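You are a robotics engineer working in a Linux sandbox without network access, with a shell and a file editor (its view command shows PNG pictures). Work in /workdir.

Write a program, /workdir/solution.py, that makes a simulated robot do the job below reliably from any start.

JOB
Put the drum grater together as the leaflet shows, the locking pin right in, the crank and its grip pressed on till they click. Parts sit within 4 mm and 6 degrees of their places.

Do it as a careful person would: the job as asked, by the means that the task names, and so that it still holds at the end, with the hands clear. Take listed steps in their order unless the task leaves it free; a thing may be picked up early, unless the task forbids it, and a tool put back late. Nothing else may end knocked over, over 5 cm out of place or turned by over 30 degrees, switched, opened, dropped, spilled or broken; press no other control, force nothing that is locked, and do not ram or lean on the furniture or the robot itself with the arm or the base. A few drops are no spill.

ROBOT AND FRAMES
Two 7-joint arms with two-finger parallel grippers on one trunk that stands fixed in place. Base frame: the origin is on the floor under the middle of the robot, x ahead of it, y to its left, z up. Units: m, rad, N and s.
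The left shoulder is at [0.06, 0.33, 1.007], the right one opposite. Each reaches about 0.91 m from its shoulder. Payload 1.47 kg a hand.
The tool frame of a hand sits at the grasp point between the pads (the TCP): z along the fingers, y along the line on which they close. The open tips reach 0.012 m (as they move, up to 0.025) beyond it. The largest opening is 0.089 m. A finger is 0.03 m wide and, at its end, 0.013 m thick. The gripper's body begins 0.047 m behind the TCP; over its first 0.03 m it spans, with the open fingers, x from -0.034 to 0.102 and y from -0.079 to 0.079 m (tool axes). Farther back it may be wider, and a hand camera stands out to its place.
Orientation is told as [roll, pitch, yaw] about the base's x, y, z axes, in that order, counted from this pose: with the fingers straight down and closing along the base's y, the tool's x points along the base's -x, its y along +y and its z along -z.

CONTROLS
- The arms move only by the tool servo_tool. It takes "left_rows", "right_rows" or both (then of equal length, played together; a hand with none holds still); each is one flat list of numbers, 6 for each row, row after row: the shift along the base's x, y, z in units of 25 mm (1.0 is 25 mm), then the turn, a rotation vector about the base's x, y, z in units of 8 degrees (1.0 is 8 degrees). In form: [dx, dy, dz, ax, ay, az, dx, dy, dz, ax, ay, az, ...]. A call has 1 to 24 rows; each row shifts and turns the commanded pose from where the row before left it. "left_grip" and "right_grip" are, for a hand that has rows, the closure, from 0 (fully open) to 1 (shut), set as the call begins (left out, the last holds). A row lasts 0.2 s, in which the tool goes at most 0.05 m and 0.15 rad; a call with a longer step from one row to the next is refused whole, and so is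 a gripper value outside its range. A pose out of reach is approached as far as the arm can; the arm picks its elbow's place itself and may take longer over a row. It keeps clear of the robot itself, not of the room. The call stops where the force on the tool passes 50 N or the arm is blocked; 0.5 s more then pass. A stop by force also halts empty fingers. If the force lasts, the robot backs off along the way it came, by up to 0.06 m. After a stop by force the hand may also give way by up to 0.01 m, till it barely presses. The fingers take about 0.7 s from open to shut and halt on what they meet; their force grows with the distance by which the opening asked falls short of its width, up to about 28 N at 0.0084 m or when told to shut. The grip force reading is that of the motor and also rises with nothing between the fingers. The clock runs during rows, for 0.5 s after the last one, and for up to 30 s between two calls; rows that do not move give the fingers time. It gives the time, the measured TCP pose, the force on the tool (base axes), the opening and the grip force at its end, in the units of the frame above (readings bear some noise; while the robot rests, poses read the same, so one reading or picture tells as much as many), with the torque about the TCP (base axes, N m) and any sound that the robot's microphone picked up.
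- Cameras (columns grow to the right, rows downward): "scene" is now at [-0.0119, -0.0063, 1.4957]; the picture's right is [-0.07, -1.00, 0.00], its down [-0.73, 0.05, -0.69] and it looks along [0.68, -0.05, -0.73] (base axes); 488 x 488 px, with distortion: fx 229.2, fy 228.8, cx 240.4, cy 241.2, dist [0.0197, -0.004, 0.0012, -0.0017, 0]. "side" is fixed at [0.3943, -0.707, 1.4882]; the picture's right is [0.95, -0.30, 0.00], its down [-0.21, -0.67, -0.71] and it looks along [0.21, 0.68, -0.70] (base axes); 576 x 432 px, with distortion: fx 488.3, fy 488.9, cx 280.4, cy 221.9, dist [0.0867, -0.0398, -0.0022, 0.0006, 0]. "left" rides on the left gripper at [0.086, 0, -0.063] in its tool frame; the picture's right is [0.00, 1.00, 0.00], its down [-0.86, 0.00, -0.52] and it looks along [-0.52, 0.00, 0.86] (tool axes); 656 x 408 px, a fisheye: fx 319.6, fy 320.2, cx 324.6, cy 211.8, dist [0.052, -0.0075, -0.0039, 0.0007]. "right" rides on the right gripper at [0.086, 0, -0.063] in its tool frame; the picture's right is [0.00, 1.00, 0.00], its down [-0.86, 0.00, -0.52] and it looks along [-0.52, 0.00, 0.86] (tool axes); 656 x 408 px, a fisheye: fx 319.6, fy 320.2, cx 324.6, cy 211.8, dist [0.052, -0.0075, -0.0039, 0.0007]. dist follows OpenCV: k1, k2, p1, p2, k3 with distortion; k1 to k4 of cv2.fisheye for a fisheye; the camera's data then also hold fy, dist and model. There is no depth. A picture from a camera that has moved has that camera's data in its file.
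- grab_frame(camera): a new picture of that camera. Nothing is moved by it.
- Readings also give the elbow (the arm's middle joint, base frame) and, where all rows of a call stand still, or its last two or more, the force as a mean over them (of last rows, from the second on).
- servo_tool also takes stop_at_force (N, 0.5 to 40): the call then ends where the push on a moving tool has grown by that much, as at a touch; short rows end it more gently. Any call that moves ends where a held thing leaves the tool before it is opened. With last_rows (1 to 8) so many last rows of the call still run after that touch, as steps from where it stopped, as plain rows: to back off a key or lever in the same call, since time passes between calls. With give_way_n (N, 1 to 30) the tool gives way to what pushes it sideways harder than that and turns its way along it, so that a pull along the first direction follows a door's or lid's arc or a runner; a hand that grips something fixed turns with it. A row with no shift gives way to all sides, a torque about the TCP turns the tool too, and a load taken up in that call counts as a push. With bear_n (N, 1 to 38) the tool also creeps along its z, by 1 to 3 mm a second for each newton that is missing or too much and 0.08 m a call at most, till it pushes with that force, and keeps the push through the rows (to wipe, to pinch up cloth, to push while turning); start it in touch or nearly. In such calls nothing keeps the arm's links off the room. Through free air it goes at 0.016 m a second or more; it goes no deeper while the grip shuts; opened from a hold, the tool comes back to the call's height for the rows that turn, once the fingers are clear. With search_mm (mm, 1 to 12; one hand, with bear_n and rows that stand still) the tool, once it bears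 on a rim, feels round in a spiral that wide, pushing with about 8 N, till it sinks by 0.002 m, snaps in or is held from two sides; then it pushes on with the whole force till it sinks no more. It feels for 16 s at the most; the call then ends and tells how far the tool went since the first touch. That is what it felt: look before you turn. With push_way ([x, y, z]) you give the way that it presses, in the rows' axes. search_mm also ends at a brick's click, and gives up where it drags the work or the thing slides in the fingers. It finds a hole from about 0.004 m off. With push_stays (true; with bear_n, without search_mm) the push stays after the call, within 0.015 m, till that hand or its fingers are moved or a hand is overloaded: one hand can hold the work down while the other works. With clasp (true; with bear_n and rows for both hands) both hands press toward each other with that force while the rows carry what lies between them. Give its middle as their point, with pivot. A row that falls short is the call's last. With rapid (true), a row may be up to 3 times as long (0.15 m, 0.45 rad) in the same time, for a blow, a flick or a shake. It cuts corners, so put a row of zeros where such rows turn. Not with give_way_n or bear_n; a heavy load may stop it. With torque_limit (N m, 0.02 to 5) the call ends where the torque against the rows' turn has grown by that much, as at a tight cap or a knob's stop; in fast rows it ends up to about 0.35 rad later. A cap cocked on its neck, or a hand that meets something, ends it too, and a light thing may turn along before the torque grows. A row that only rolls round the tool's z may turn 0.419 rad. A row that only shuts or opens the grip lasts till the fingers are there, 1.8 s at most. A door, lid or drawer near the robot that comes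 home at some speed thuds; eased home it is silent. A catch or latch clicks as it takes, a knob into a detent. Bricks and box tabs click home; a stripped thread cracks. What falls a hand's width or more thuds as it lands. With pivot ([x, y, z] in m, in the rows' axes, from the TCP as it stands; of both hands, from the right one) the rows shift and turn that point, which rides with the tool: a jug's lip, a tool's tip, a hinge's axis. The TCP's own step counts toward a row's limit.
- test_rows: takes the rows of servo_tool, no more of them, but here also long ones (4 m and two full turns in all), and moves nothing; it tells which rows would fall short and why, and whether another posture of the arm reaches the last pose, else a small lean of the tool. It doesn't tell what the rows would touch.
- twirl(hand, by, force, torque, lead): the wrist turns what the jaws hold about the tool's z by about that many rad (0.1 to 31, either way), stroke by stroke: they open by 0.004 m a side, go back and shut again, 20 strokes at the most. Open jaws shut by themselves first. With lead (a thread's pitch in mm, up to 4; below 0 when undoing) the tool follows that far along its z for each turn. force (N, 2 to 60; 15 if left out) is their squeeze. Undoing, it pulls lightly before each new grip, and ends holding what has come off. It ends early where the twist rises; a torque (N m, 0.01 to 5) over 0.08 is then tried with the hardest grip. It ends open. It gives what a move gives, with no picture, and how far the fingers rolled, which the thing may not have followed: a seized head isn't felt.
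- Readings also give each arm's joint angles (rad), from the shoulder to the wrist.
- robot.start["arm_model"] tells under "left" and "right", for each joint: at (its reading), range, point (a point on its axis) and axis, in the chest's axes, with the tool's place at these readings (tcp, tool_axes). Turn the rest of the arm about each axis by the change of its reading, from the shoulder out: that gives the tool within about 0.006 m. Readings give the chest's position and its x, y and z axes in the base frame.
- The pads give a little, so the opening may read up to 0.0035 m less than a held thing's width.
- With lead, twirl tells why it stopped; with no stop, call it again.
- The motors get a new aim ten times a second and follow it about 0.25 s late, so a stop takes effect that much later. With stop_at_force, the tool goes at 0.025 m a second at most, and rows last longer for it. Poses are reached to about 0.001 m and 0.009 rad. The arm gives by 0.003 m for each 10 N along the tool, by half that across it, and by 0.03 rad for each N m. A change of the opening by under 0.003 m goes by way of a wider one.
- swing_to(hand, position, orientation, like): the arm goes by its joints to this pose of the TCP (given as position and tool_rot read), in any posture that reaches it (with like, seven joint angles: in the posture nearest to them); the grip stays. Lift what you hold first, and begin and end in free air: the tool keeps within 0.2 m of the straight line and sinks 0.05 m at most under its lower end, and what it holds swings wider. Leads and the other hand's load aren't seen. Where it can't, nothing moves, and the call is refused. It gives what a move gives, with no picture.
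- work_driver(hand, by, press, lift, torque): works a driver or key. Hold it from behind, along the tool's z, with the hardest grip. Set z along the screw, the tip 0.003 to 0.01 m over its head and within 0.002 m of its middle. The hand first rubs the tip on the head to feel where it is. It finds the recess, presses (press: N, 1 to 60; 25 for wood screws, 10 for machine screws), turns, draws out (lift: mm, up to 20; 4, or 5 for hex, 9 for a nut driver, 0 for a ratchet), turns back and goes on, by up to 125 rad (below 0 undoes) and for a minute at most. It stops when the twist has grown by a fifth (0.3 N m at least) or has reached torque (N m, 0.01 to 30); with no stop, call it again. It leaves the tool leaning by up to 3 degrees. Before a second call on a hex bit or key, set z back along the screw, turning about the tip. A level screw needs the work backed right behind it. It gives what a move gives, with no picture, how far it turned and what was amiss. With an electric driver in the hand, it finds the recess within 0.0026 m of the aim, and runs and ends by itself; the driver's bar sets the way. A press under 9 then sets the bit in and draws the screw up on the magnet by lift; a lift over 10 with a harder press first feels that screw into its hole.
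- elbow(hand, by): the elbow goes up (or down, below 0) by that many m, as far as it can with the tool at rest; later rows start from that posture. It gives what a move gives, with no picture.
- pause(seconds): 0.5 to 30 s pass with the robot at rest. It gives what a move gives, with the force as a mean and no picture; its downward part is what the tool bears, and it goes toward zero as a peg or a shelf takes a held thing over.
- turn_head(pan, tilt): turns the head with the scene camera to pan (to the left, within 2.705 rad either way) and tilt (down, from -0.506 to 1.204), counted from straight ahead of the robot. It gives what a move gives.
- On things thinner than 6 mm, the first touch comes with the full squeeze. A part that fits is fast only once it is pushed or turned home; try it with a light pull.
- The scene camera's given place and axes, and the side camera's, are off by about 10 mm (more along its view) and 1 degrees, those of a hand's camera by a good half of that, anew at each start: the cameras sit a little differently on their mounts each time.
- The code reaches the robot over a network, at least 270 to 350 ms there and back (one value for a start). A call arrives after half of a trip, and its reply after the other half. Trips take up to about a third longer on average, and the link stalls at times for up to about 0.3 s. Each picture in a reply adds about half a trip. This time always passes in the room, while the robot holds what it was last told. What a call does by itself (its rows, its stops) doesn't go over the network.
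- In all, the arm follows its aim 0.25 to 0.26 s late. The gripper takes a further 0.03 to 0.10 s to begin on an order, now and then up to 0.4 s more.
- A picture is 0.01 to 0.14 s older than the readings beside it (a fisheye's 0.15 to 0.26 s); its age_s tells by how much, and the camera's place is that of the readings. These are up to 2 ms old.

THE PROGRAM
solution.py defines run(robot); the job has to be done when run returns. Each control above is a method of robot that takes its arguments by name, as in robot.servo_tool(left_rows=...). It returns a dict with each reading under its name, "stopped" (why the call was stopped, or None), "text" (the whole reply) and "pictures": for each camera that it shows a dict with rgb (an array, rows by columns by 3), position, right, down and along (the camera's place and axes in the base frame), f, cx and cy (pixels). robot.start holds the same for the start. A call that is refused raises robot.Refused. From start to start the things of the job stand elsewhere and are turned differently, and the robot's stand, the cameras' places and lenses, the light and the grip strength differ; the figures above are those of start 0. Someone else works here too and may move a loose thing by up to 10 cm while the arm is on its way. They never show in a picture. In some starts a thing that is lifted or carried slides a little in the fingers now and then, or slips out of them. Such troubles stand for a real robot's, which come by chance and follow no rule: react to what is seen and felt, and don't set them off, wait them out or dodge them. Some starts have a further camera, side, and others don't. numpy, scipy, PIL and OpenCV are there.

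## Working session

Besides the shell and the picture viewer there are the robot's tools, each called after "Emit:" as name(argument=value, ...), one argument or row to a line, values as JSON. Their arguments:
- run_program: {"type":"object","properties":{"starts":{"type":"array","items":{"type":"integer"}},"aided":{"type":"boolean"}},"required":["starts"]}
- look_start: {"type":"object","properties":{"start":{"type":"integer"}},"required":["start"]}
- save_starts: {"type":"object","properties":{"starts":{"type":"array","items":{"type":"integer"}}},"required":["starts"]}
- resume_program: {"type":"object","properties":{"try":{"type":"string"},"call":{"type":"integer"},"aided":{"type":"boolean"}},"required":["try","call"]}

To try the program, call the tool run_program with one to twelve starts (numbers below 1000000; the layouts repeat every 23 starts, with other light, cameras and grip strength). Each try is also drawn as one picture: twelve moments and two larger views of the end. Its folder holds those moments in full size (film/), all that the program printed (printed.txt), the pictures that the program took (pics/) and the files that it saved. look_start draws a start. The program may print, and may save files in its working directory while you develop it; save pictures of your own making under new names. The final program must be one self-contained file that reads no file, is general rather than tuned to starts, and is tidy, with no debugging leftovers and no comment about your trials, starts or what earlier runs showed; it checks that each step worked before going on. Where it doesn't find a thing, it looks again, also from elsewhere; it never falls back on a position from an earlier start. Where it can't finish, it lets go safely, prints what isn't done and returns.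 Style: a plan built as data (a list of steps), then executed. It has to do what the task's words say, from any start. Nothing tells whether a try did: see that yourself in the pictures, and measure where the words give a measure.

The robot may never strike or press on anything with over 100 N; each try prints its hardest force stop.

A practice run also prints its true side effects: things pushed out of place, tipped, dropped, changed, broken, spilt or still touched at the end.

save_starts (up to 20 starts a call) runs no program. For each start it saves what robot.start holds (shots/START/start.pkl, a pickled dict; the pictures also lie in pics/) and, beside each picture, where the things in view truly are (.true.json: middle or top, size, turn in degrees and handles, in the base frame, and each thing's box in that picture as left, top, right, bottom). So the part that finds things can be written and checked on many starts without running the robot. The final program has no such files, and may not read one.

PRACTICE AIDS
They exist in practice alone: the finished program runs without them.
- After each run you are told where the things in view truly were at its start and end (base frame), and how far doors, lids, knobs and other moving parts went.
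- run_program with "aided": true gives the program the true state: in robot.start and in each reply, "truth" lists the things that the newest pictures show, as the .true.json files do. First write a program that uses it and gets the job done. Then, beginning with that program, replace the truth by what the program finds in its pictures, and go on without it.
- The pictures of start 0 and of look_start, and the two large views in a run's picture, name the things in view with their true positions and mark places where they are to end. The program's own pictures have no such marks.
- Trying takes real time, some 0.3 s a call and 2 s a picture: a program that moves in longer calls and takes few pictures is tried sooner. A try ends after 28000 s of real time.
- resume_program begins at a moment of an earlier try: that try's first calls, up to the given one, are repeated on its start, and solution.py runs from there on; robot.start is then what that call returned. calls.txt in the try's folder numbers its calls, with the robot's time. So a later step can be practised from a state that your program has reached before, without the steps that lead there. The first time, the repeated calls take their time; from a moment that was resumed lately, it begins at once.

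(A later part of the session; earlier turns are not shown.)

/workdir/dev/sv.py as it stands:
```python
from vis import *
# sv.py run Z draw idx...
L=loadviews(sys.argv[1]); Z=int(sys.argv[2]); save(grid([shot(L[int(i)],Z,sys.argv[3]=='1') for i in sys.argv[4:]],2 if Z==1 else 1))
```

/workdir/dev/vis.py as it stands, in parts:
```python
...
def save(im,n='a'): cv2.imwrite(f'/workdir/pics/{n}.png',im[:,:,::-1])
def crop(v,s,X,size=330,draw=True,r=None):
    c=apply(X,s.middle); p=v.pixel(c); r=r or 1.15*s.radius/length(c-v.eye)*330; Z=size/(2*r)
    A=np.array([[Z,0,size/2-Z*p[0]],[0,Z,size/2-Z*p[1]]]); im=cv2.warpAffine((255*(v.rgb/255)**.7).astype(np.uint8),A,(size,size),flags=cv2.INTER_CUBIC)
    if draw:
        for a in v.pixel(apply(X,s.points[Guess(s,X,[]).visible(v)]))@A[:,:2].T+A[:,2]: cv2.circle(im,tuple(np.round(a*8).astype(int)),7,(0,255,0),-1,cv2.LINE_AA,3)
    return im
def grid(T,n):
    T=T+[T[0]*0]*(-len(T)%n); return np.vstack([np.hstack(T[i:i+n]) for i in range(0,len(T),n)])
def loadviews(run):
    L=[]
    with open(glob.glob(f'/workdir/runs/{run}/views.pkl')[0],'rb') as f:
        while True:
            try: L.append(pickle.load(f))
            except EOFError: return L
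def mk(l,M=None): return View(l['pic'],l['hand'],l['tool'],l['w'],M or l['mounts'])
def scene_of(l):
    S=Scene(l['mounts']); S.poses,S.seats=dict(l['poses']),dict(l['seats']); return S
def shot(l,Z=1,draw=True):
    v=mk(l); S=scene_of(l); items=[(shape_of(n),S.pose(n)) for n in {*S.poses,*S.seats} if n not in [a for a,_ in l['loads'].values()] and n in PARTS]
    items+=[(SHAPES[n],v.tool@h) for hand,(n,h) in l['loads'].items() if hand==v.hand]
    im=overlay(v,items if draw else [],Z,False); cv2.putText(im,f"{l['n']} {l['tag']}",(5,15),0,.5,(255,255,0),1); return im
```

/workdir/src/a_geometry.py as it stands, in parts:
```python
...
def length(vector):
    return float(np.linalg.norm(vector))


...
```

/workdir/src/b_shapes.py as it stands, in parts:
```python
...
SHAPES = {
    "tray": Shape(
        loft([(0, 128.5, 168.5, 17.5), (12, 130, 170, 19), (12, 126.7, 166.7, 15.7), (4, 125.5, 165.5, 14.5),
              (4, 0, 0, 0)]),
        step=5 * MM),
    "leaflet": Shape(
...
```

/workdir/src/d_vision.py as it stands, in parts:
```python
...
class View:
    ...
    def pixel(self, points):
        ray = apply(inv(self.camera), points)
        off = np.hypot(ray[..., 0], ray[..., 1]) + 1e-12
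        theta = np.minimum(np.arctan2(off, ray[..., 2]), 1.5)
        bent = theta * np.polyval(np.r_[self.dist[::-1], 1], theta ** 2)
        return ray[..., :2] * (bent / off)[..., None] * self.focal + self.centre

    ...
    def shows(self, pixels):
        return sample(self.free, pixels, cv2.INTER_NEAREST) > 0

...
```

```bash
cd /workdir && grep -n "view#" runs/027_start56/log.txt | awk '$2>=188 && $2<=213' ; dev/L 027_start56 | awk '/insert crank/{n++} n>=2' | sed -n 14,60p;  cd dev; python - <<'E'
from vis import *
L=loadviews('027_start56')
I=[i for i,l in enumerate(L) if l['tag'].startswith('line_up crank')]
print(I)
T=[]
for i in (I[1],I[2]):
    l=L[i]; v=mk(l); S=scene_of(l)
    for d in (0,1):
        im=shot(l,2,d); T.append(im[150:750,330:980])
save(grid(T,2))
E
```

```text
274 721s confirm crank -> True err[ 0. -0. -0.3] yaw-0.2 tilt90 
274 721s take 
274 721s reach_down right 
275 727s . servo rx14 p[ 522.4 -314.2 775. ] F[ 0.1 -0.3 0.9] w24.3 sf7 
277 729s in_place crank -> True score0.75 seen106 err[-0.2 -0.3 -0.3] yaw-0.2 tilt90 
278 733s . servo rx1 p[ 522.3 -314.4 775.1] F[0.6 0.2 0.3] w12.2 T[ 4. 0. -1.] 
279 735s . servo rx3 p[ 522.1 -313.7 795.6] F[-0.7 0.6 0.4] w12.2 T[-3. -1. 0.] 
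279 735s carry 
280 737s . elbow rx0 p[ 522.1 -313.8 795.4] F[-0.5 -0.6 -1.2] w12.2 T[-1. -1. -3.] 
282 745s . servo rx24 p[ 522.6 -273.4 970.3] F[-1. 1.1 -0.2] w12.2 T[ 0. -1. 0.] 
283 752s . servo rx24 p[ 522. -216.5 970.3] F[0.3 0.1 0.2] w12.2 T[ 2. -1. -2.] 
284 755s . servo rx8 p[ 523.1 -203.2 919.4] F[-0.6 -0.4 -0.2] w12.2 T[ 1. -1. 3.] 
284 755s brace left drum
284 755s take_fitted left drum 
285 757s . elbow lx0 p[ 467.7 410.5 1008.9] F[ 0. -0.4 0.5] w88.9 rx0 p[ 523. -203.3 919.6] F[-0.2 -0.1 -0.3] w12.2 
285 757s unwind left 123.41 0.06
287 762s . servo lx7 p[ 535.3 330.9 1019.1] F[ 0.4 -0.1 -0.2] w88.9 rx0 p[ 523. -203.7 919.6] F[0.5 0. 0. ] w12.2 
288 764s . elbow lx0 p[ 535.2 330.8 1020. ] F[ 0.1 -0.2 -0.6] w88.9 rx0 p[ 523. -203.7 919.6] F[ 0.4 0. -0.5] w12.2 
289 768s . swing lx0 p[ 534.2 330.1 1020.1] F[ 0.6 -1. -0.1] w88.9 rx0 p[ 522.9 -203.7 919.6] F[ 0.2 -0.2 0.1] w12.2 
291 774s . servo lx15 p[503.4 -29.9 958.7] F[-0.3 -0.3 0.6] w60.8 rx0 p[ 523. -203.7 919.6] F[-0.7 0.1 -0.5] w12.2 
291 774s reach_down left 
292 779s . servo lx14 p[502. -28.5 894.2] F[ 0.4 -1.1 0.7] w60.8 rx0 p[ 523. -203.8 919.7] F[-0.2 1.1 -0.8] w12.2 sf7 
293 781s . servo lx1 p[502. -28.6 894.4] F[-0.4 0.1 -0.3] w46.1 rx0 p[ 522.9 -203.7 919.7] F[-0.6 -1.2 -0.6] w12.2 
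294 784s . servo lx5 p[502.6 -32.8 894.4] F[-0.8 0.6 0.7] w46.1 rx0 p[ 523. -203.7 919.7] F[ 0.2 0.6 -0.6] w12.2 sf3 
294 784s line_up crank
296 786s fit_held crank -> score0.78 d[-0.1 -0.5 -0. ] r[ 0.1 0.2 -0.8] err[-0.6 -0.4 -0.1] yaw0.0 tilt90 
296 786s sight_seat crank -> d[-0.2 -0. 0.3] foot err[ 0. -0.1 0.7] yaw-0.2 tilt0 
296 786s home_in crank right 
297 793s . servo lx0 p[502.2 -33.2 894.3] F[-0.7 1.2 -0.2] w46.1 rx17 p[ 524.5 -164.3 919.4] F[ 1. -1.9 -1.2] w12.2 T[-2. -1. -8.] T[-4. -6. 2.] sf10 
298 795s . servo lx0 p[502.2 -33.2 894.3] F[-1.8 1. 0.6] w46.1 rx2 p[ 524.6 -161.8 919.6] F[ 1.6 0.5 -0.9] w12.2 T[ -3. 1. -15.] T[-5. -9. 1.] sf10 
299 797s . servo lx0 p[502.3 -33.3 894.4] F[-0.1 1.1 -0.1] w46.1 rx2 p[ 525.3 -160.3 919.9] F[ 0.2 -1.5 -1.8] w12.2 T[ -9. 3. -12.] T[-6. -7. 6.] sf10 
300 799s . servo lx0 p[502.3 -33.2 894.6] F[-1.5 1.9 1. ] w46.1 rx2 p[ 524.7 -159.2 920.2] F[ 0.3 -1.9 -2.1] w12.2 T[-17. 4. -13.] T[-13. -9. 8.] sf10 
301 801s . servo lx0 p[502.3 -32.7 894.3] F[-0.3 2.6 1.2] w46.1 rx2 p[ 524.8 -157.8 919.8] F[ 1.4 -3.9 -1.4] w12.2 T[-15. 5. -21.] T[-14. -12. 17.] sf10 
302 803s . servo lx0 p[502.6 -32.3 894.4] F[-2. 3.8 1.7] w46.1 rx2 p[ 525.3 -157.1 919.8] F[ 0.2 -6.2 0.2] w12.2 T[-15. 3. -19.] T[-19. -4. 20.] sf10 
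303 805s . servo lx0 p[502.5 -32.3 894.5] F[-2.2 4. 0.9] w46.1 rx2 p[ 525.7 -156.3 920. ] F[ 0.9 -6.5 -0.1] w12.2 T[-21. 3. -18.] T[-20. -3. 18.] sf10 heard: snap
303 805s release right
304 807s . servo lx1 p[501.9 -31.7 894.8] F[0.1 2.8 0.5] w46.1 rx1 p[ 525.7 -155.6 920.3] F[-0.4 -4.7 -0.6] w12.2 
305 809s . servo lx0 p[501.6 -32. 894.9] F[0.7 1.9 1.7] w46.1 rx1 p[ 525.3 -156. 920.2] F[-1. -3.2 -1.4] w12.2 
306 811s . servo lx0 p[501.5 -32.1 894.9] F[0.3 1.4 1. ] w46.1 rx1 p[ 525.2 -156.1 920.1] F[ 0. -3.1 0.5] w12.2 
307 813s . servo lx0 p[501.3 -32.4 894.8] F[-0.6 0.1 0.7] w46.1 rx1 p[ 525. -156.4 920. ] F[-0.1 -2.2 -0.2] w12.2 
308 815s . servo lx0 p[501.7 -32.2 894.4] F[0.6 1.2 0.1] w46.1 rx1 p[ 525.6 -157.7 920.1] F[-0.5 -2.7 0.7] w18.7 
309 818s . servo lx0 p[501.3 -32. 894.2] F[-0.5 1. 0.3] w46.1 rx7 p[ 521.4 -155.6 969. ] F[-0.8 0.4 -0.3] w19.0 heard: pop, thud, thud, thud
309 818s release left
310 820s . servo lx1 p[501.6 -32.1 895.3] F[ 0.9 -0.5 0.3] w62.6 
311 824s . servo lx8 p[502.7 -31.3 959.9] F[-0.9 0.5 -0.2] w62.6 
311 824s side_views right
312 826s . elbow lx0 p[502.5 -31.6 959.9] F[ 0.8 -0.1 -0.5] w62.6 
[34, 35, 36, 37, 50]
```

View /workdir/pics/a.png

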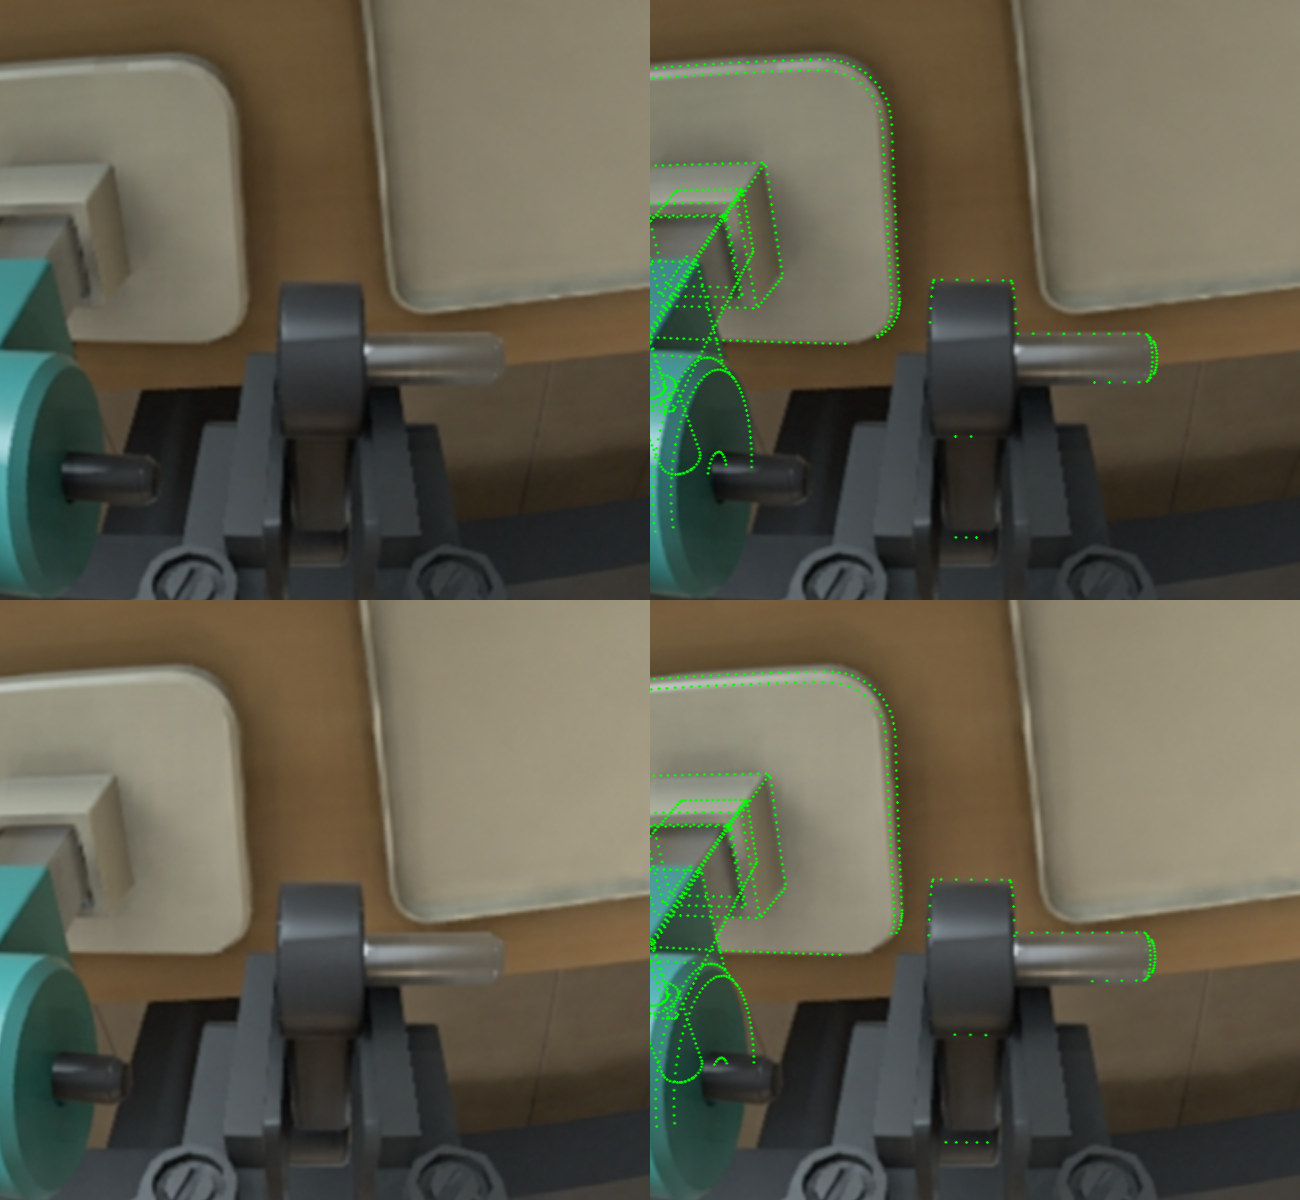

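```bash
cd /workdir && dev/L 027_start50 | grep -v "find \(housing\|pin\|drum\|crank\|grip\|hopper\|column\|tub\)\|elbow\|w8[89].[0-9] rx" | awk '/slide foot/{p=1} /insert column/{p=0} p' | cut -c1-170 | head -120
```

```text
 28 39s slide foot
 28 39s foot_move -> 
 28 39s approach 
 31 49s . servo rx19 p[ 629.9 -154. 849.7] F[-0.4 -0.1 -0.6] w0.1 
 33 51s in_place foot -> True score0.71 seen439 err[ 0.3 -0.5 0.8] yaw-0.2 tilt0 
 33 51s confirm foot -> True err[ 0.8 -1. 0.8] yaw-0.2 tilt0 
 33 51s key_in right 
 34 61s . servo rx8 p[ 632.2 -154.5 810.4] F[-0.2 -0.2 0.3] w0.1 sf10 
 35 80s . servo rx5 p[ 632.6 -159. 780.5] F[ 3. -0.3 8.6] w0.1 {'bear_n': 15, 'search_mm': 3} the right tool went since the first touch: [0.0002, -0.0049, 0.0]
 36 83s . servo rx3 p[ 631.1 -159.2 780.4] F[2.5 0.1 3.1] w0.1 
 37 88s . servo rx16 p[535.5 -88.3 776.4] F[ 0.2 -0.3 -0.4] w0.1 
 38 90s . servo rx3 p[535.7 -88.4 776.4] F[-0.8 0.5 0.8] w0.1 {'give_way_n': 2} 
 39 91s . servo rx1 p[535.7 -88.4 776.4] F[ 0.2 0.7 -0.6] w0.1 
 40 94s . servo rx7 p[536.4 -88.9 811. ] F[ 0.2 0.1 -1.1] w0.1 
 41 97s . servo rx3 p[536.4 -89.2 866.8] F[ 0. -0.5 -0.9] w88.6 
 43 99s SETBACK the foot is not where it was slid to
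 43 99s review foot
 43 99s let_go
 43 99s survey 
 81 172s find pusher -> 0.73 err[ 1.5 -0.8 0. ] yaw-0.8 tilt0 
 81 172s slide foot
 81 172s foot_move -> 
 81 172s approach 
 82 201s unwind left 4.53 0
 84 205s . servo lx7 p[ 535. 329.2 1021.7] F[0.3 0. 0.3] w88.9 
 86 211s . swing lx0 p[ 534.9 330.3 1020.2] F[-0.1 -0.2 -0.4] w88.9 
 88 215s . servo lx7 p[ 467. 411. 1008.] F[ 0.4 -0.2 0.9] w88.9 
 91 223s . servo rx14 p[ 749.2 -129.6 918.5] F[ 0.1 -0.2 1.1] w57.9 
 93 225s in_place housing -> True score0.72 seen292 err[ 0.4 -0.5 -0. ] yaw-0.1 tilt0 
 93 225s confirm housing -> True err[ 0.4 -0.4 -0. ] yaw0.1 tilt0 
 93 225s take 
 93 225s reach_down right 
 94 234s . servo rx13 p[ 778.9 -140.5 861.4] F[-0.8 -0.4 0. ] w57.9 sf7 
 96 236s in_place housing -> True score0.54 seen255 err[ 0.3 -0.6 -0. ] yaw-0.0 tilt0 
 97 240s . servo rx1 p[ 778.9 -139.9 861.9] F[-0.5 -0.5 2.6] w43.8 
 98 242s . servo rx3 p[ 779.2 -140.1 880.9] F[-0.4 -0.4 -1.2] w43.8 
 98 242s set_down 
 98 242s carry 
100 248s . servo rx14 p[715.4 122.5 891.5] F[-0.4 0.1 -1.5] w43.8 
100 248s line_up 
102 250s fit_held housing -> score0.63 d[-0.4 0.9 0.1] r[-0.6 0.8 -0.1] err[ 1. -0.5 -0.2] yaw-0.1 tilt0 
103 256s . servo rx11 p[716.3 120.6 866.3] F[-0.2 0. 0.1] w43.8 sf4 stopped in row 11 (right hand): F
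103 256s release right
104 258s . servo rx1 p[715.5 121. 866.2] F[ 0.2 -0.4 -0.2] w59.3 
105 261s . servo rx8 p[693.1 98.8 922.3] F[ 0.2 0.4 -0.4] w59.3 
105 261s foot_move -> 
105 261s approach 
108 271s . servo rx22 p[ 684. -176.7 848.5] F[-0.2 0.4 0.1] w0.0 
110 273s in_place foot -> True score0.62 seen447 err[ 0.5 -0.2 -0.7] yaw-0.3 tilt0 
110 273s confirm foot -> True err[ 1.1 -0.2 -0.7] yaw-0.5 tilt0 
110 273s key_in right 
111 278s . servo rx8 p[ 680.4 -175.2 811.6] F[ 0.1 0.4 -0.5] w0.0 sf10 
112 299s . servo rx5 p[ 679.9 -176.2 780.3] F[ 0.5 -2.7 9. ] w0.0 {'bear_n': 15, 'search_mm': 3} the right tool went since the first touch: [-0.0006, -0.0001, 0.0]
113 301s . servo rx2 p[ 679.4 -176.2 780.4] F[ 5.7 -1.5 1.4] w0.0 
114 307s . servo rx23 p[543.7 -94.1 781.1] F[10.7 -7.1 2.6] w0.0 
115 309s . servo rx3 p[543.8 -94.1 780.6] F[ 3. -3. 2.2] w0.0 {'give_way_n': 2} 
116 311s . servo rx1 p[543.9 -94.1 780.5] F[ 3.2 -2. 1.4] w0.0 
117 314s . servo rx8 p[542.4 -92.8 815. ] F[ 0.1 0.1 -0.1] w0.0 
118 316s . servo rx3 p[543. -92.8 868. ] F[ 0. -0.4 -0.3] w88.4 
120 318s refit_foot -> [546.5 -70.1] -92.3 err[ 0.5 -0.1 0.8] yaw-0.3 tilt0 
120 318s foot_move -> 
120 318s insert tub
120 318s next_move tub -> 
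120 318s approach 
122 328s . servo rx24 p[772. -33.2 883. ] F[ 0.6 -0.2 0.2] w69.4 
123 331s . servo rx2 p[772.6 -33.1 847. ] F[ 0.7 0.9 -0.1] w69.4 
125 332s in_place tub -> True score0.65 seen357 err[ 0.4 -1.1 -0. ] yaw0.3 tilt0 
125 332s confirm tub -> True err[ 0.4 -1.1 0. ] yaw0.3 tilt0 
125 332s take 
125 332s reach_down right 
126 342s . servo rx15 p[786.3 -4.7 789. ] F[0.6 0.1 0.7] w69.4 sf7 
128 344s in_place tub -> True score0.64 seen258 err[ 0.4 -1.6 0. ] yaw0.5 tilt0 
129 349s . servo rx1 p[786.4 -4.8 788.3] F[0.8 0.3 0.4] w55.6 
130 351s . servo rx3 p[785.7 -4.5 808.3] F[ 0. 1. -0.2] w55.6 
130 351s carry 
133 358s . servo rx12 p[545.1 -12.4 844.3] F[-1. 0.2 0. ] w55.6 
133 358s line_up tub
135 360s fit_held tub -> score0.73 d[0.2 0.8 0.3] r[-0.9 -0.7 -0. ] err[-0.1 -1.2 0.1] yaw-0.8 tilt0 
135 360s sight_seat tub -> d[ 0. -0. -0.] foot err[ 0.2 -0.9 0.8] yaw-0.3 tilt0 
135 360s home_in tub right 
136 365s . servo rx15 p[546.4 -22.2 832.9] F[ 0.3 -12.8 6.7] w6.8 sf5 stopped in row 5 (right hand): F
137 367s . servo rx2 p[543.2 -12.8 836.4] F[ 0.4 -0.3 -0.2] w3.3 
138 370s . servo rx15 p[539.5 -3.4 826.3] F[-0.2 0. 0.6] w2.6 sf5 stopped in row 8 (right hand): F
139 372s . servo rx2 p[539.2 -4.2 831.2] F[0. 0.1 0.3] w2.6 
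140 375s . servo rx13 p[544.3 -9.9 827.4] F[0.8 0. 0.4] w2.6 sf5 stopped in row 6 (right hand): F
141 377s . servo rx2 p[544. -11.6 832.7] F[ 0.3 0.6 -1.1] w2.6 
142 380s . servo rx12 p[545.6 -13.4 827.2] F[ 0. 0.9 -0.5] w2.6 sf5 stopped in row 4 (right hand): F
143 382s . servo rx2 p[544.7 -14.2 831.7] F[-0.4 0.5 -0.2] w2.6 
144 384s . servo rx13 p[541.3 -12. 827.2] F[ 1. -0.3 -0.2] w2.6 sf5 stopped in row 5 (right hand): F
145 386s . servo rx2 p[540.7 -12.3 832. ] F[0.3 0.1 0.6] w2.6 
146 389s . servo rx13 p[546.5 -14.3 827.5] F[-1.1 0.8 0.2] w3.2 sf5 stopped in row 6 (right hand): F
147 391s . servo rx2 p[544.7 -14.4 831.6] F[-0.5 0. 0. ] w2.9 
148 394s . servo rx14 p[541.2 -10.2 826.9] F[-0.5 -0.5 -0.3] w2.9 sf5 stopped in row 6 (right hand): F
149 396s . servo rx2 p[540.5 -10.8 831.9] F[ 0.2 0.6 -0.5] w2.9 
150 399s . servo rx12 p[541.9 -13.6 826.8] F[-0.1 -0.2 -0.3] w3.2 sf5 stopped in row 5 (right hand): F
151 401s . servo rx2 p[541.1 -14.5 832.2] F[-0.8 -0.3 -0.9] w2.7 
152 403s . servo rx12 p[545.5 -9.6 827.1] F[-0.3 -0.4 1.4] w3.3 sf5 stopped in row 5 (right hand): F
153 405s . servo rx2 p[544.4 -11.4 832.2] F[ 0. 0.3 -0.7] w2.9 
154 408s . servo rx4 p[541.9 -13.9 844.1] F[ 0.2 -1.4 0. ] w2.9 
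154 408s line_up tub
156 410s fit_held tub -> score0.43 d[-2. -0.2 0.4] r[ 0.1 2.4 -0.7] err[ 0.4 -26.2 14.6] yaw0.4 tilt2 
156 410s sight_seat tub -> d[ 0. -0. -0.] foot err[ 0.2 -1.5 0.8] yaw-0.2 tilt0 
156 410s home_in tub right 
157 416s . servo rx16 p[547.3 -13.5 828.9] F[-0.1 -1.3 -0.9] w2.9 sf5 stopped in row 8 (right hand): F
158 418s . servo rx2 p[547.1 -13.4 833.8] F[-0.8 0.6 0.5] w2.9 
159 420s . servo rx12 p[545.5 -15.2 828.4] F[ 0.3 -0.6 -0.7] w2.9 sf5 stopped in row 5 (right hand): F
160 422s . servo rx2 p[545.1 -15.6 833.1] F[-0.1 0.1 -0.1] w2.9 
161 425s . servo rx12 p[546.7 -10.5 828.8] F[ 0.7 0. -0.3] w2.9 sf5 stopped in row 5 (right hand): F
162 427s . servo rx2 p[545.8 -12. 832.3] F[-0.1 0.3 -0.5] w2.9 
163 430s . servo rx13 p[547.8 -13.8 828.9] F[-0.4 0.7 0.7] w2.9 sf5 stopped in row 5 (right hand): F
164 432s . servo rx2 p[546.6 -13.8 833.2] F[ 0.3 -0.9 0.2] w2.9 
165 434s . servo rx13 p[543.7 -12.7 828.4] F[ 0.8 -0.4 0.6] w3.3 sf5 stopped in row 5 (right hand): F
166 436s . servo rx2 p[542.7 -13.3 833.6] F[-0.7 0.1 0. ] w2.7 
167 439s . servo rx12 p[548. -15.3 828.6] F[-0.6 -0.3 -0.4] w2.7 sf5 stopped in row 6 (right hand): F
168 441s . servo rx2 p[548. -16.7 833.2] F[-1.1 0.3 -0.5] w2.7 
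169 443s . servo rx12 p[543.5 -11.3 828.3] F[-0.6 -0.3 1.2] w3.2 sf5 stopped in row 6 (right hand): F
170 445s . servo rx2 p[543. -11.7 832.5] F[ 0.7 0.5 -1. ] w2.7 
171 448s . servo rx12 p[544.3 -15.7 828.1] F[-0.3 0.2 0.5] w2.7 sf5 stopped in row 5 (right hand): F
172 450s . servo rx2 p[543.4 -16.2 833. ] F[-0.4 -0.7 -0.5] w2.7 
173 453s . servo rx12 p[547.2 -11.8 828.2] F[ 0.5 -0.3 2.1] w3.4 sf5 stopped in row 5 (right hand): F
```

```bash
cd /workdir && grep -n "pusher" runs/027_start50/log.txt | cut -c1-200 | head -24
```

```text
30: 28    39s     find pusher  -> 0.75 err[ 1.2 -1.2  0. ] yaw-1.7 tilt0 (truth of 28) [1s]
84: 81   172s     find pusher  -> 0.73 err[ 1.5 -0.8  0. ] yaw-0.8 tilt0 (truth of 81) [1s]
282:256   635s     find pusher  -> 0.72 err[ 1.6 -0.9  0. ] yaw-0.8 tilt0 (truth of 256) [2s]
608:509  1353s insert pusher
609:509  1353s   next_move pusher -> <pusher r c1.5 15/-4/567>15/30/458 to[546.1 -93.5 908. ] 87> [0s]
610:509  1353s   approach <pusher r c1.5 15/-4/567>15/30/458 to[546.1 -93.5 908. ] 87>
613:513  1365s       in_place pusher  -> False score0.04 seen116 err[ 3.4 70.8 24. ] yaw-17.7 tilt105 (truth of 513) [0s]
614:513  1365s       SETBACK the pusher is not where it was
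615:513  1365s review pusher
640:550  1439s     find pusher  -> 0.00  [3s]
669:587  1555s     sight_part pusher  -> off0.0 merit0.00 est[-0. -0. -0.] true[ 478.9  212.7 -188. ] tilt105 [1s]
670:587  1555s   inspect pusher  0 -> False [1s]
671:587  1555s insert pusher
672:587  1555s   SETBACK the pusher was not found
673:587  1555s review pusher
709:632  1659s     find pusher  -> 0.45 err[ 0.7  4.5 20. ] yaw3.3 tilt105 (truth of 632) [2s]
735:665  1760s     sight_part pusher  -> off0.0 merit0.00 est[ 0. -0.  0.] true[ 478.9  212.7 -188. ] tilt105 [2s]
736:665  1760s   inspect pusher  0.45 -> False [2s]
737:665  1760s insert pusher
738:665  1760s   next_move pusher -> <pusher r c1.6 15/-0/584>15/-34/460 to[545.7 -93.6 908. ] 179> [0s]
739:665  1760s   approach <pusher r c1.6 15/-0/584>15/-34/460 to[545.7 -93.6 908. ] 179>
742:669  1772s       in_place pusher  -> False score0.26 seen137 err[-0.1  4.4 20. ] yaw3.1 tilt105 (truth of 669) [0s]
743:669  1772s     confirm pusher  -> False err[ 3.3 15.5 20. ] yaw2.4 tilt105 (truth of 669) [1s]
744:669  1772s   next_move pusher -> <pusher r c1.6 15/2/583>15/-34/460 to[545.7 -93.6 908. ] 89> [0s]
```

```bash
cd /workdir/dev && cat > tl.py <<'E'
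from vis import *
# tl.py run name... : timeline of true changes
L=loadviews(sys.argv[1])
for name in sys.argv[2:]:
    last=None; lastn=None
    for i,l in enumerate(L):
        for t in l['truth']:
            if t['name'].endswith(name):
                k=np.r_[np.array(t['centre'])*1e3,t['tilt']]
                if last is None or np.abs(k-last).max()>3: print(name,f"#{i} call {l['n']} (last seen {lastn})",l['tag'],k,t['yaw']); last=k
                lastn=l['n']
E
python tl.py 027_start50 pusher tub; cd ..;  dev/L 027_start50 | awk '$1>=470 && $1<=513' | cut -c1-150
```

```text
pusher #0 call 0 (last seen None)  [ 742. -507.  785.    0.] -10.0
pusher #72 call 465 (last seen 458) line_up grip grip [ 741. -579.  761.  105.] 7.0
tub #0 call 0 (last seen None)  [788.   0. 765.   0.] 154.0
tub #29 call 135 (last seen 128) line_up tub tub [550. -12. 821.   0.] 88.0
tub #30 call 156 (last seen 135) line_up tub tub [545.  12. 805.   2.] 88.0
tub #32 call 207 (last seen 177) survey  [547.  -4. 785.  11.] 89.0
tub #46 call 296 (last seen 289) line_up tub tub [547.  -8. 784.  10.] 88.0
tub #47 call 299 (last seen 296) line_up tub tub [548. -11. 794.   1.] 88.0
tub #48 call 308 (last seen 299) insert tub [547. -11. 781.   0.] 88.0
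470 1248s . servo rx2 p[ 598.4 -186.8 923.7] F[-0.1 -1.7 -0.4] w23.2 T[-5. -1. -1.] sf7 
471 1250s . servo rx2 p[ 597.6 -185.8 923.6] F[ 1. -2.2 -0.1] w23.2 T[-14. -2. 6.] sf7 heard: snap
471 1250s hang_crank right
472 1256s . servo rx24 p[ 586.1 -188.5 859.7] F[ 0.1 -6.2 4.2] w23.2 T[ 9. 15. 11.] sf12 
473 1261s . servo rx14 p[ 548.5 -187.3 842.6] F[ 1.5 -6.4 2.8] w23.2 T[ 7. 3. -3.] sf12 
474 1262s . servo rx1 p[ 548.1 -187.2 842.4] F[ 0.1 -5.5 1.9] w23.2 T[ 6. 4. -2.] 
475 1264s . servo rx1 p[ 547.6 -187.2 842.4] F[ 0.4 -4.8 0.7] w23.2 T[-3. 3. -2.] 
476 1266s . servo rx1 p[ 546.9 -187.7 842.1] F[ 0. -1.8 1.1] w23.2 T[-4. 3. -2.] 
477 1271s . servo rx24 p[ 546.9 -198.1 841.8] F[ 0.5 0.3 -0.5] w23.2 T[-5. 3. -2.] sf4 stopped in row 16 (right hand): F
477 1271s release right
478 1273s . servo rx1 p[ 547.9 -198.2 842.7] F[0.5 0.6 0.8] w39.6 
479 1276s . servo rx8 p[ 565.2 -217.7 901.4] F[0.1 0.6 0.5] w39.6 
481 1278s sight_part grip -> off1.9 merit0.67 est[-1.6 1.1 -0.3] true[-1.4 1. -1.3] tilt90
481 1278s inspect grip -> True
481 1278s insert hopper
481 1278s next_move hopper -> 
481 1278s approach 
482 1284s . elbow rx0 p[ 565.1 -217.2 901.2] F[-0.5 -1.3 0.5] w39.6 
484 1290s . servo rx16 p[ 682. -406.5 847. ] F[ 0. -0.3 0.6] w71.7 
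486 1292s in_place hopper -> False score0.68 seen313 err[ 0.3 -0.6 -0. ] yaw-0.3 tilt0 
486 1292s confirm hopper -> False err[ 0.3 -0.6 -0. ] yaw-0.0 tilt0 
486 1292s next_move hopper -> 
486 1292s approach 
487 1298s . elbow rx0 p[ 681.7 -406.5 846.8] F[-0.1 0.1 0.2] w71.7 
489 1303s . servo rx7 p[ 682.2 -404.5 847.7] F[ 0.6 -0.6 0.2] w71.7 
491 1305s in_place hopper -> True score0.68 seen313 err[ 0.2 -0.7 -0. ] yaw0.0 tilt0 
491 1305s confirm hopper -> True err[ 0.2 -0.7 -0. ] yaw-0.0 tilt0 
491 1305s take 
491 1305s reach_down right 
492 1312s . servo rx14 p[ 681.9 -401.9 781.7] F[-0.7 0. 0. ] w71.7 sf7 
494 1314s in_place hopper -> True score0.57 seen296 err[-0.5 -0.8 -0. ] yaw0.1 tilt0 
495 1318s . servo rx1 p[ 682.5 -401.1 783. ] F[-0.3 -0.2 2.3] w57.9 
496 1320s . servo rx3 p[ 682. -402.3 802.7] F[0.5 0.4 0.3] w57.9 
496 1320s carry 
498 1328s . servo rx23 p[545. -94. 994.4] F[-0.2 0.1 -0.2] w57.9 
498 1328s line_up hopper
500 1330s fit_held hopper -> score0.56 d[-1.4 0.6 -0. ] r[-0. -0.2 -0.4] err[ 0.2 -0.3 0.3] yaw0.5 tilt0 
500 1330s sight_seat hopper -> d[0.2 0.1 0. ] foot err[ 1.3 -1.1 0.8] yaw-0.2 tilt0 
500 1330s home_in hopper right 
501 1338s . servo rx15 p[546.9 -92.3 966.3] F[-0.9 -1.6 2.1] w57.7 sf6 
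502 1340s . servo rx2 p[547.1 -92.6 966.1] F[ 0.4 -1.6 3.8] w57.7 sf6 
502 1340s release right
503 1342s . servo rx1 p[547.5 -92.9 966.1] F[ 0.8 -1.8 3.2] w57.7 
504 1344s . servo rx1 p[547.5 -92.9 966.1] F[-0.2 -2.1 3.5] w57.7 
505 1345s . servo rx1 p[547.3 -92.9 966.2] F[-0.9 -1.4 0.4] w57.7 
506 1348s . servo rx1 p[547.5 -92.9 966.2] F[-0.3 0.1 0.6] w73.1 
507 1350s . servo rx7 p[ 547.3 -93.7 1031.6] F[ 0.2 -0.4 -1.2] w73.1 
509 1353s sight_part hopper -> off1.4 merit0.60 est[ 0.8 1.1 -0. ] true[-0. 0.8 -0. ] tilt0
509 1353s inspect hopper -> True
509 1353s insert pusher
509 1353s next_move pusher -> 
509 1353s approach 
511 1363s . servo rx22 p[ 721.7 -505.1 890.7] F[-0.2 0.1 0.7] w37.1 
513 1365s in_place pusher -> False score0.04 seen116 err[ 3.4 70.8 24. ] yaw-17.7 tilt105 
513 1365s SETBACK the pusher is not where it was
513 1365s review pusher
513 1365s let_go
513 1365s survey 
```

```bash
cd /workdir && sed -e 's/  */ /g' runs/027_start50/log.txt | awk '$1>=425 && $1<=470' | cut -c1-190 | grep -v view#; awk '$1>=455 && $1<=465' runs/027_start50/arms.txt | cut -d' ' -f1,2,13-22
```

```text
426 1116s . servo lx16 p[545.3 -25.3 959.1] F[ 0.2 -1. -0.7] w60.6 rx0 p[ 572.5 -197.3 919. ] F[ 0.2 0. -0.7] w11.9 {'left_grip': 0.32} 
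426 1116s reach_down left 
427 1120s . servo lx14 p[545.6 -26.2 895.2] F[ 0.9 -0.2 -0.2] w60.6 rx0 p[ 572.5 -197.5 918.9] F[ 0.2 -1. -0.1] w11.9 {'stop_at_force': 7} 
428 1122s . servo lx1 p[545.8 -26.1 895.2] F[ 0.4 -1.1 0.9] w46.5 rx0 p[ 572.5 -197.5 918.9] F[ 0.3 -0.4 -0.2] w11.9 {'left_grip': 1.0} 
429 1125s . servo lx5 p[545.8 -27.4 895.6] F[-0.6 1.6 -0.7] w46.5 rx0 p[ 572.5 -197.4 918.9] F[ 1. 0.9 -0.5] w11.9 {'stop_at_force': 3} stopped in row 5 (left hand): F
429 1125s line_up <crank r c2.8 15/-178/501>5/-159/473 to[ 570.3 -166. 896.9] -92> crank
431 1127s fit_held crank -> score0.75 d[ 0.2 -0.5 -0. ] r[ 0.1 -0.6 -0.9] err[ 1. -0.6 1.1] yaw0.8 tilt90 (truth of 431) [0s]
431 1127s sight_seat crank -> d[ 0.7 -0.2 0.2] foot err[ 0.1 -1.3 0.8] yaw-0.2 tilt0 (truth of 431) [0s]
431 1127s home_in crank right 
432 1134s . servo lx0 p[546. -26.9 895.2] F[1.1 2.8 1.1] w45.8 rx18 p[ 576.6 -162. 919.2] F[-0.4 0.1 -0.6] w11.9 T[-5. 3. 3.] T[-5. -2. 5.] {'stop_at_force': 10} 
433 1136s . servo lx0 p[545.8 -26.8 895.2] F[0.7 3.6 1.7] w45.8 rx2 p[ 576.2 -159.9 918.7] F[-0.2 -0.8 -1. ] w11.9 T[ 3. 0. -18.] T[-5. 0. 18.] {'stop_at_force': 10} heard: snap
433 1136s release right
434 1138s . servo lx1 p[545.9 -26.9 895.3] F[-0.3 1.2 0.1] w45.8 rx0 p[ 576.2 -160. 919.1] F[-0.2 -1. -1.2] w11.9 
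435 1140s . servo lx0 p[545.9 -26.5 895.2] F[-0.2 1.5 -0.4] w45.8 rx1 p[ 576.4 -160.7 919.7] F[ 1.2 -2.8 1.3] w17.4 {'right_grip': 0.79} 
436 1143s . servo lx0 p[545.9 -26.8 895.3] F[-0.4 -0.2 0.7] w45.8 rx7 p[ 571.7 -161.1 985.4] F[ 0. -0.6 0.3] w17.9 
436 1143s release left
437 1145s . servo lx1 p[545.9 -26.8 895.2] F[0.8 0.5 0.5] w61.7 {'left_grip': 0.31} 
438 1148s . servo lx7 p[544.4 -26.6 960.9] F[0. 0.6 0. ] w61.7 
438 1148s side_views right
440 1154s . servo lx15 p[ 464.2 408.7 1008.9] F[-0.9 -0.4 0.4] w61.7 
441 1155s . elbow rx0 p[ 571.4 -160.7 985.1] F[-0.9 0.3 0.3] w17.9 
443 1161s . servo rx13 p[ 538. -198.6 936.1] F[-0.4 -0.1 -0.2] w88.8 {'right_grip': 0.0} 
446 1167s . elbow rx0 p[ 538.5 -198.4 936.3] F[0.3 0.3 0.9] w88.8 
448 1172s . servo rx11 p[ 544. -197.5 935.6] F[ 0. -0.7 0. ] w88.8 {'right_grip': 0.0} 
450 1174s sight_part crank -> off1.6 merit0.65 est[-1.6 29.7 40.5] true[-1.1 29.3 39.7] tilt90 [18s]
450 1174s inspect crank -> True [18s]
450 1174s insert grip
450 1174s next_move grip -> <grip r c1.4 15/72/427>17/102/454 to[ 600.6 -186.2 905.5] -92> [0s]
450 1174s approach <grip r c1.4 15/72/427>17/102/454 to[ 600.6 -186.2 905.5] -92>
451 1199s . elbow rx0 p[ 543.9 -197. 936.1] F[-0.4 0.6 0.5] w88.8 T[ 0. -1. -1.] 
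453 1205s . servo rx14 p[ 524.6 -486.9 838.6] F[ 0.8 -0.2 -0.1] w37.2 T[-1. -2. -1.] {'right_grip': 0.58} 
455 1207s in_place grip -> True score0.71 seen90 err[ 0.6 0.6 -0.3] yaw-0.9 tilt90 (truth of 455) [0s]
455 1207s confirm grip -> True err[ 0.6 0.3 -0.3] yaw-1.2 tilt90 (truth of 455) [0s]
455 1207s take <grip r c1.4 15/72/426>17/102/454 to[ 600.6 -186.2 905.5] -92>
455 1207s reach_down right 
456 1213s . servo rx15 p[ 525. -467.8 773.8] F[ 0.9 -0.6 -0.1] w37.2 {'stop_at_force': 7} 
458 1215s in_place grip -> True score0.61 seen94 err[ 0.3 1. -0.3] yaw-1.2 tilt90 (truth of 458) [0s]
459 1219s . servo rx1 p[ 524.9 -468.1 774. ] F[ 0.2 -0.9 1.3] w24.8 T[ 0. 28. -2.] {'right_grip': 1.0} 
460 1221s . servo rx3 p[ 525.4 -466.6 794.5] F[-0.2 -0.5 0. ] w23.2 T[ 0. -6. -4.] 
460 1221s carry <grip r c1.4 15/72/426>17/102/454 to[ 600.6 -186.2 905.5] -92>
461 1224s . elbow rx0 p[ 525.6 -467. 794.9] F[-0.5 1. -0.9] w23.2 T[ 1. 0. -2.] 
463 1230s . servo rx18 p[ 596.8 -234.3 923.7] F[1.3 0.2 0.1] w23.2 T[ 2. -3. -4.] 
463 1230s line_up <grip r c1.4 15/72/426>17/102/454 to[ 600.6 -186.2 905.5] -92> grip
465 1232s fit_held grip -> score0.56 d[ 0.1 -0.3 0.1] r[0.1 0.9 0.3] err[-0.1 -0.3 0.7] yaw18.6 tilt87 (truth of 465) [0s]
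465 1232s sight_seat grip -> d[-0. -0.1 0.2] foot err[0. 0.1 0.8] yaw-0.2 tilt0 (truth of 465) [0s]
465 1232s home_in grip right 
466 1240s . servo rx18 p[ 598.5 -194.6 924. ] F[ 0.4 0. -0.6] w23.2 T[-3. -1. -1.] {'stop_at_force': 7} 
467 1242s . servo rx2 p[ 598.1 -192.9 924.3] F[ 0.7 -0.2 0.5] w23.2 T[ 0. -1. -1.] {'stop_at_force': 7} 
468 1244s . servo rx2 p[ 597.5 -190.9 923.5] F[ 0.7 -1.1 0.7] w23.2 T[-3. -2. 0.] {'stop_at_force': 7} 
469 1246s . servo rx2 p[ 597.6 -188.3 923.5] F[ 1.1 -1. -0.1] w23.2 T[-3. -6. -1.] {'stop_at_force': 7} 
470 1248s . servo rx2 p[ 598.4 -186.8 923.7] F[-0.1 -1.7 -0.4] w23.2 T[-5. -1. -1.] {'stop_at_force': 7} 
456 servo 0.38 0.58 -0.82 2.06 0.85 0.95 0.69 0.25 -0.29 1.23
457 pause 0.38 0.58 -0.82 2.06 0.85 0.95 0.69 0.25 -0.29 1.23
459 servo 0.38 0.58 -0.82 2.06 0.85 0.95 0.69 0.25 -0.29 1.23
460 servo 0.41 0.54 -0.85 2.06 0.8 0.98 0.73 0.24 -0.3 1.24
461 elbow 0.12 0.42 -0.52 2.08 0.62 0.87 0.84 0.22 -0.33 1.26
463 servo 0.42 0.19 -0.34 2.01 0.41 0.82 1.42 0.16 -0.3 1.29
464 pause 0.42 0.19 -0.34 2.01 0.41 0.82 1.42 0.16 -0.3 1.29
```

```bash
cd /workdir/dev && python sv.py 027_start50 1 0 70 71 72 73
```

```text
(no output)
```

View /workdir/pics/a.png

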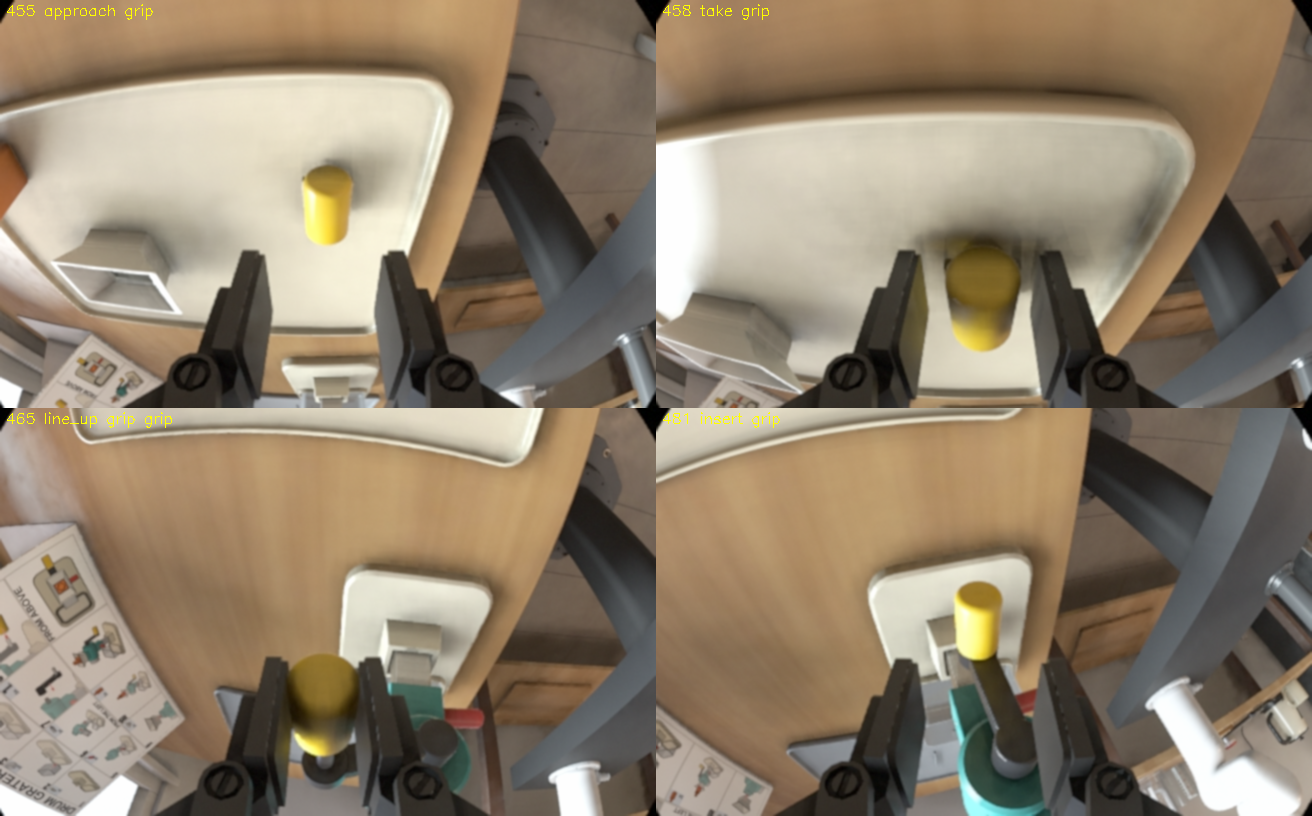

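```bash
cd /workdir && sed -n '456,464p' runs/027_start50/calls.txt | cut -c1-200; cat > solution.py <<'E'
import numpy as np
def run(robot):
    def show(tag, rep):
        T={}
        for cam in ('scene','right'):
            for t in robot.grab_frame(camera=cam).get('truth') or []: T[t['name']]=t
        print(tag, rep['right_grip_width'], rep['right_ft_force'], rep['right_ft_torque'], [(n, t['centre'], t['tilt'], t['yaw']) for n, t in T.items() if n.split()[-1] in ('pusher','grip','hopper') or n=='crank tray'])
    show('start', robot.pause(seconds=0.5))
    show('shut', robot.servo_tool(right_rows=[0]*6, right_grip=1))
    show('lift', robot.servo_tool(right_rows=[0,0,0.8/3,0,0,0]*3))
    show('lift', robot.servo_tool(right_rows=[0,0,1,0,0,0]*3))
E
```

```text
456 1213.2 s servo_tool
457 1215.4 s pause
458 1216.4 s grab_frame
459 1219.1 s servo_tool
460 1221.3 s servo_tool
461 1223.5 s elbow
462 1224.8 s test_rows
463 1230.0 s servo_tool
464 1232.4 s pause
```

Emit:
resume_program(
  try="runs/027_start50",
  call=458,
  aided=true,
)

```text
start 50: the program ran to its end; ended at 1199 s after 12 calls; force stops 0; side effects: grater pin on the floor; picture: runs/028_start50/film.png
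truly, at the start (base frame, m): grater foot middle [0.627, -0.129, 0.762], turned -83.0 degrees; catch tub middle [0.788, 0.0, 0.765], turned 154.0 degrees; grater column middle [0.491, 0.181, 0.792], turned 171.0 degrees; grater housing middle [0.784, -0.141, 0.8], turned 162.0 degrees; locking pin middle [0.54, 0.137, 0.752], turned -96.0 degrees; grater drum middle [0.625, 0.209, 0.767], turned 53.0 degrees; feed hopper middle [0.681, -0.407, 0.761], turned 173.0 degrees; food pusher middle [0.742, -0.507, 0.785], turned -10.0 degrees; grater crank middle [0.554, -0.363, 0.756], turned -5.0 degrees; crank grip middle [0.525, -0.458, 0.756], turned 85.0 degrees; crank tray middle [0.645, -0.408, 0.746], turned -95.0 degrees; drum tray middle [0.639, 0.202, 0.746], turned -96.0 degrees
truly, at the end (base frame, m): grater foot middle [0.678, -0.152, 0.762], turned -84.0 degrees; catch tub middle [0.518, 0.046, 0.765], turned 103.0 degrees; grater column middle [0.501, -0.094, 0.755], turned 87.0 degrees; grater housing middle [0.802, -0.118, 0.8], turned 153.0 degrees; locking pin middle [0.273, -0.098, 0.008], turned -87.0 degrees; grater drum middle [0.598, -0.033, 0.764], turned -18.0 degrees; feed hopper middle [0.672, -0.405, 0.761], turned 172.0 degrees; food pusher middle [0.73, -0.506, 0.785], turned -11.0 degrees; grater crank middle [0.547, -0.352, 0.756], turned -4.0 degrees; crank grip middle [0.515, -0.452, 0.756], turned -12.0 degrees; crank tray middle [0.636, -0.405, 0.746], turned -96.0 degrees; drum tray middle [0.639, 0.202, 0.746], turned -96.0 degrees; processor work bowl middle [0.1, 0.61, 0.961], turned -90.0 degrees
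start 0.0375 [0.1, -0.1, 0.4] [-0.06, -0.03, 0.0] [('feed hopper', [0.681, -0.407, 0.761], 0, 173.0), ('food pusher', [0.742, -0.507, 0.785], 0, -10.0), ('crank grip', [0.524, -0.457, 0.756], 90, 170.0), ('crank tray', [0.645, -0.408, 0.746], 0, -95.0)]
shut 0.0 [0.7, -1.2, 4.9] [-0.04, -0.04, 0.01] [('feed hopper', [0.672, -0.405, 0.761], 0, 172.0), ('food pusher', [0.73, -0.506, 0.785], 0, -11.0), ('crank grip', [0.515, -0.453, 0.757], 95, 22.0), ('crank tray', [0.636, -0.405, 0.746], 0, -96.0)]
lift 0.0 [0.0, 0.5, 0.1] [0.01, 0.02, 0.01] [('feed hopper', [0.672, -0.405, 0.761], 0, 172.0), ('food pusher', [0.73, -0.506, 0.785], 0, -11.0), ('crank grip', [0.515, -0.452, 0.756], 90, -12.0), ('crank tray', [0.636, -0.405, 0.746], 0, -96.0)]
lift 0.0 [-0.3, -0.1, 0.3] [0.0, 0.0, -0.02] [('feed hopper', [0.672, -0.405, 0.761], 0, 172.0), ('food pusher', [0.73, -0.506, 0.785], 0, -11.0), ('crank grip', [0.515, -0.452, 0.756], 90, -12.0), ('crank tray', [0.636, -0.405, 0.746], 0, -96.0)]
```

```bash
cd /workdir/dev && python - <<'E'
from vis import *
T=[]
for run in ('027_start50','027_start52','024_start54'):
    L=loadviews(run)
    g=[l for l in L if l['tag'].startswith('take grip')][0]; X=g['poses']['grip']
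    T.append(crop(mk(g),SHAPES['grip'],X,400,False))
    best=[]
    for l in L:
        if l['n']>g['n']+3:
            v=mk(l); p=v.pixel(X[:3,3][None])
            if v.shows(p)[0]: best.append((length(v.eye-X[:3,3]),l['n'],v))
    best.sort(key=lambda b:b[0])
    for b in best[:2]: T.append(crop(b[2],SHAPES['grip'],X,400,False,r=1.6*26/b[0]*0.33))
save(grid(T,3))
E
```

```text
(no output)
```

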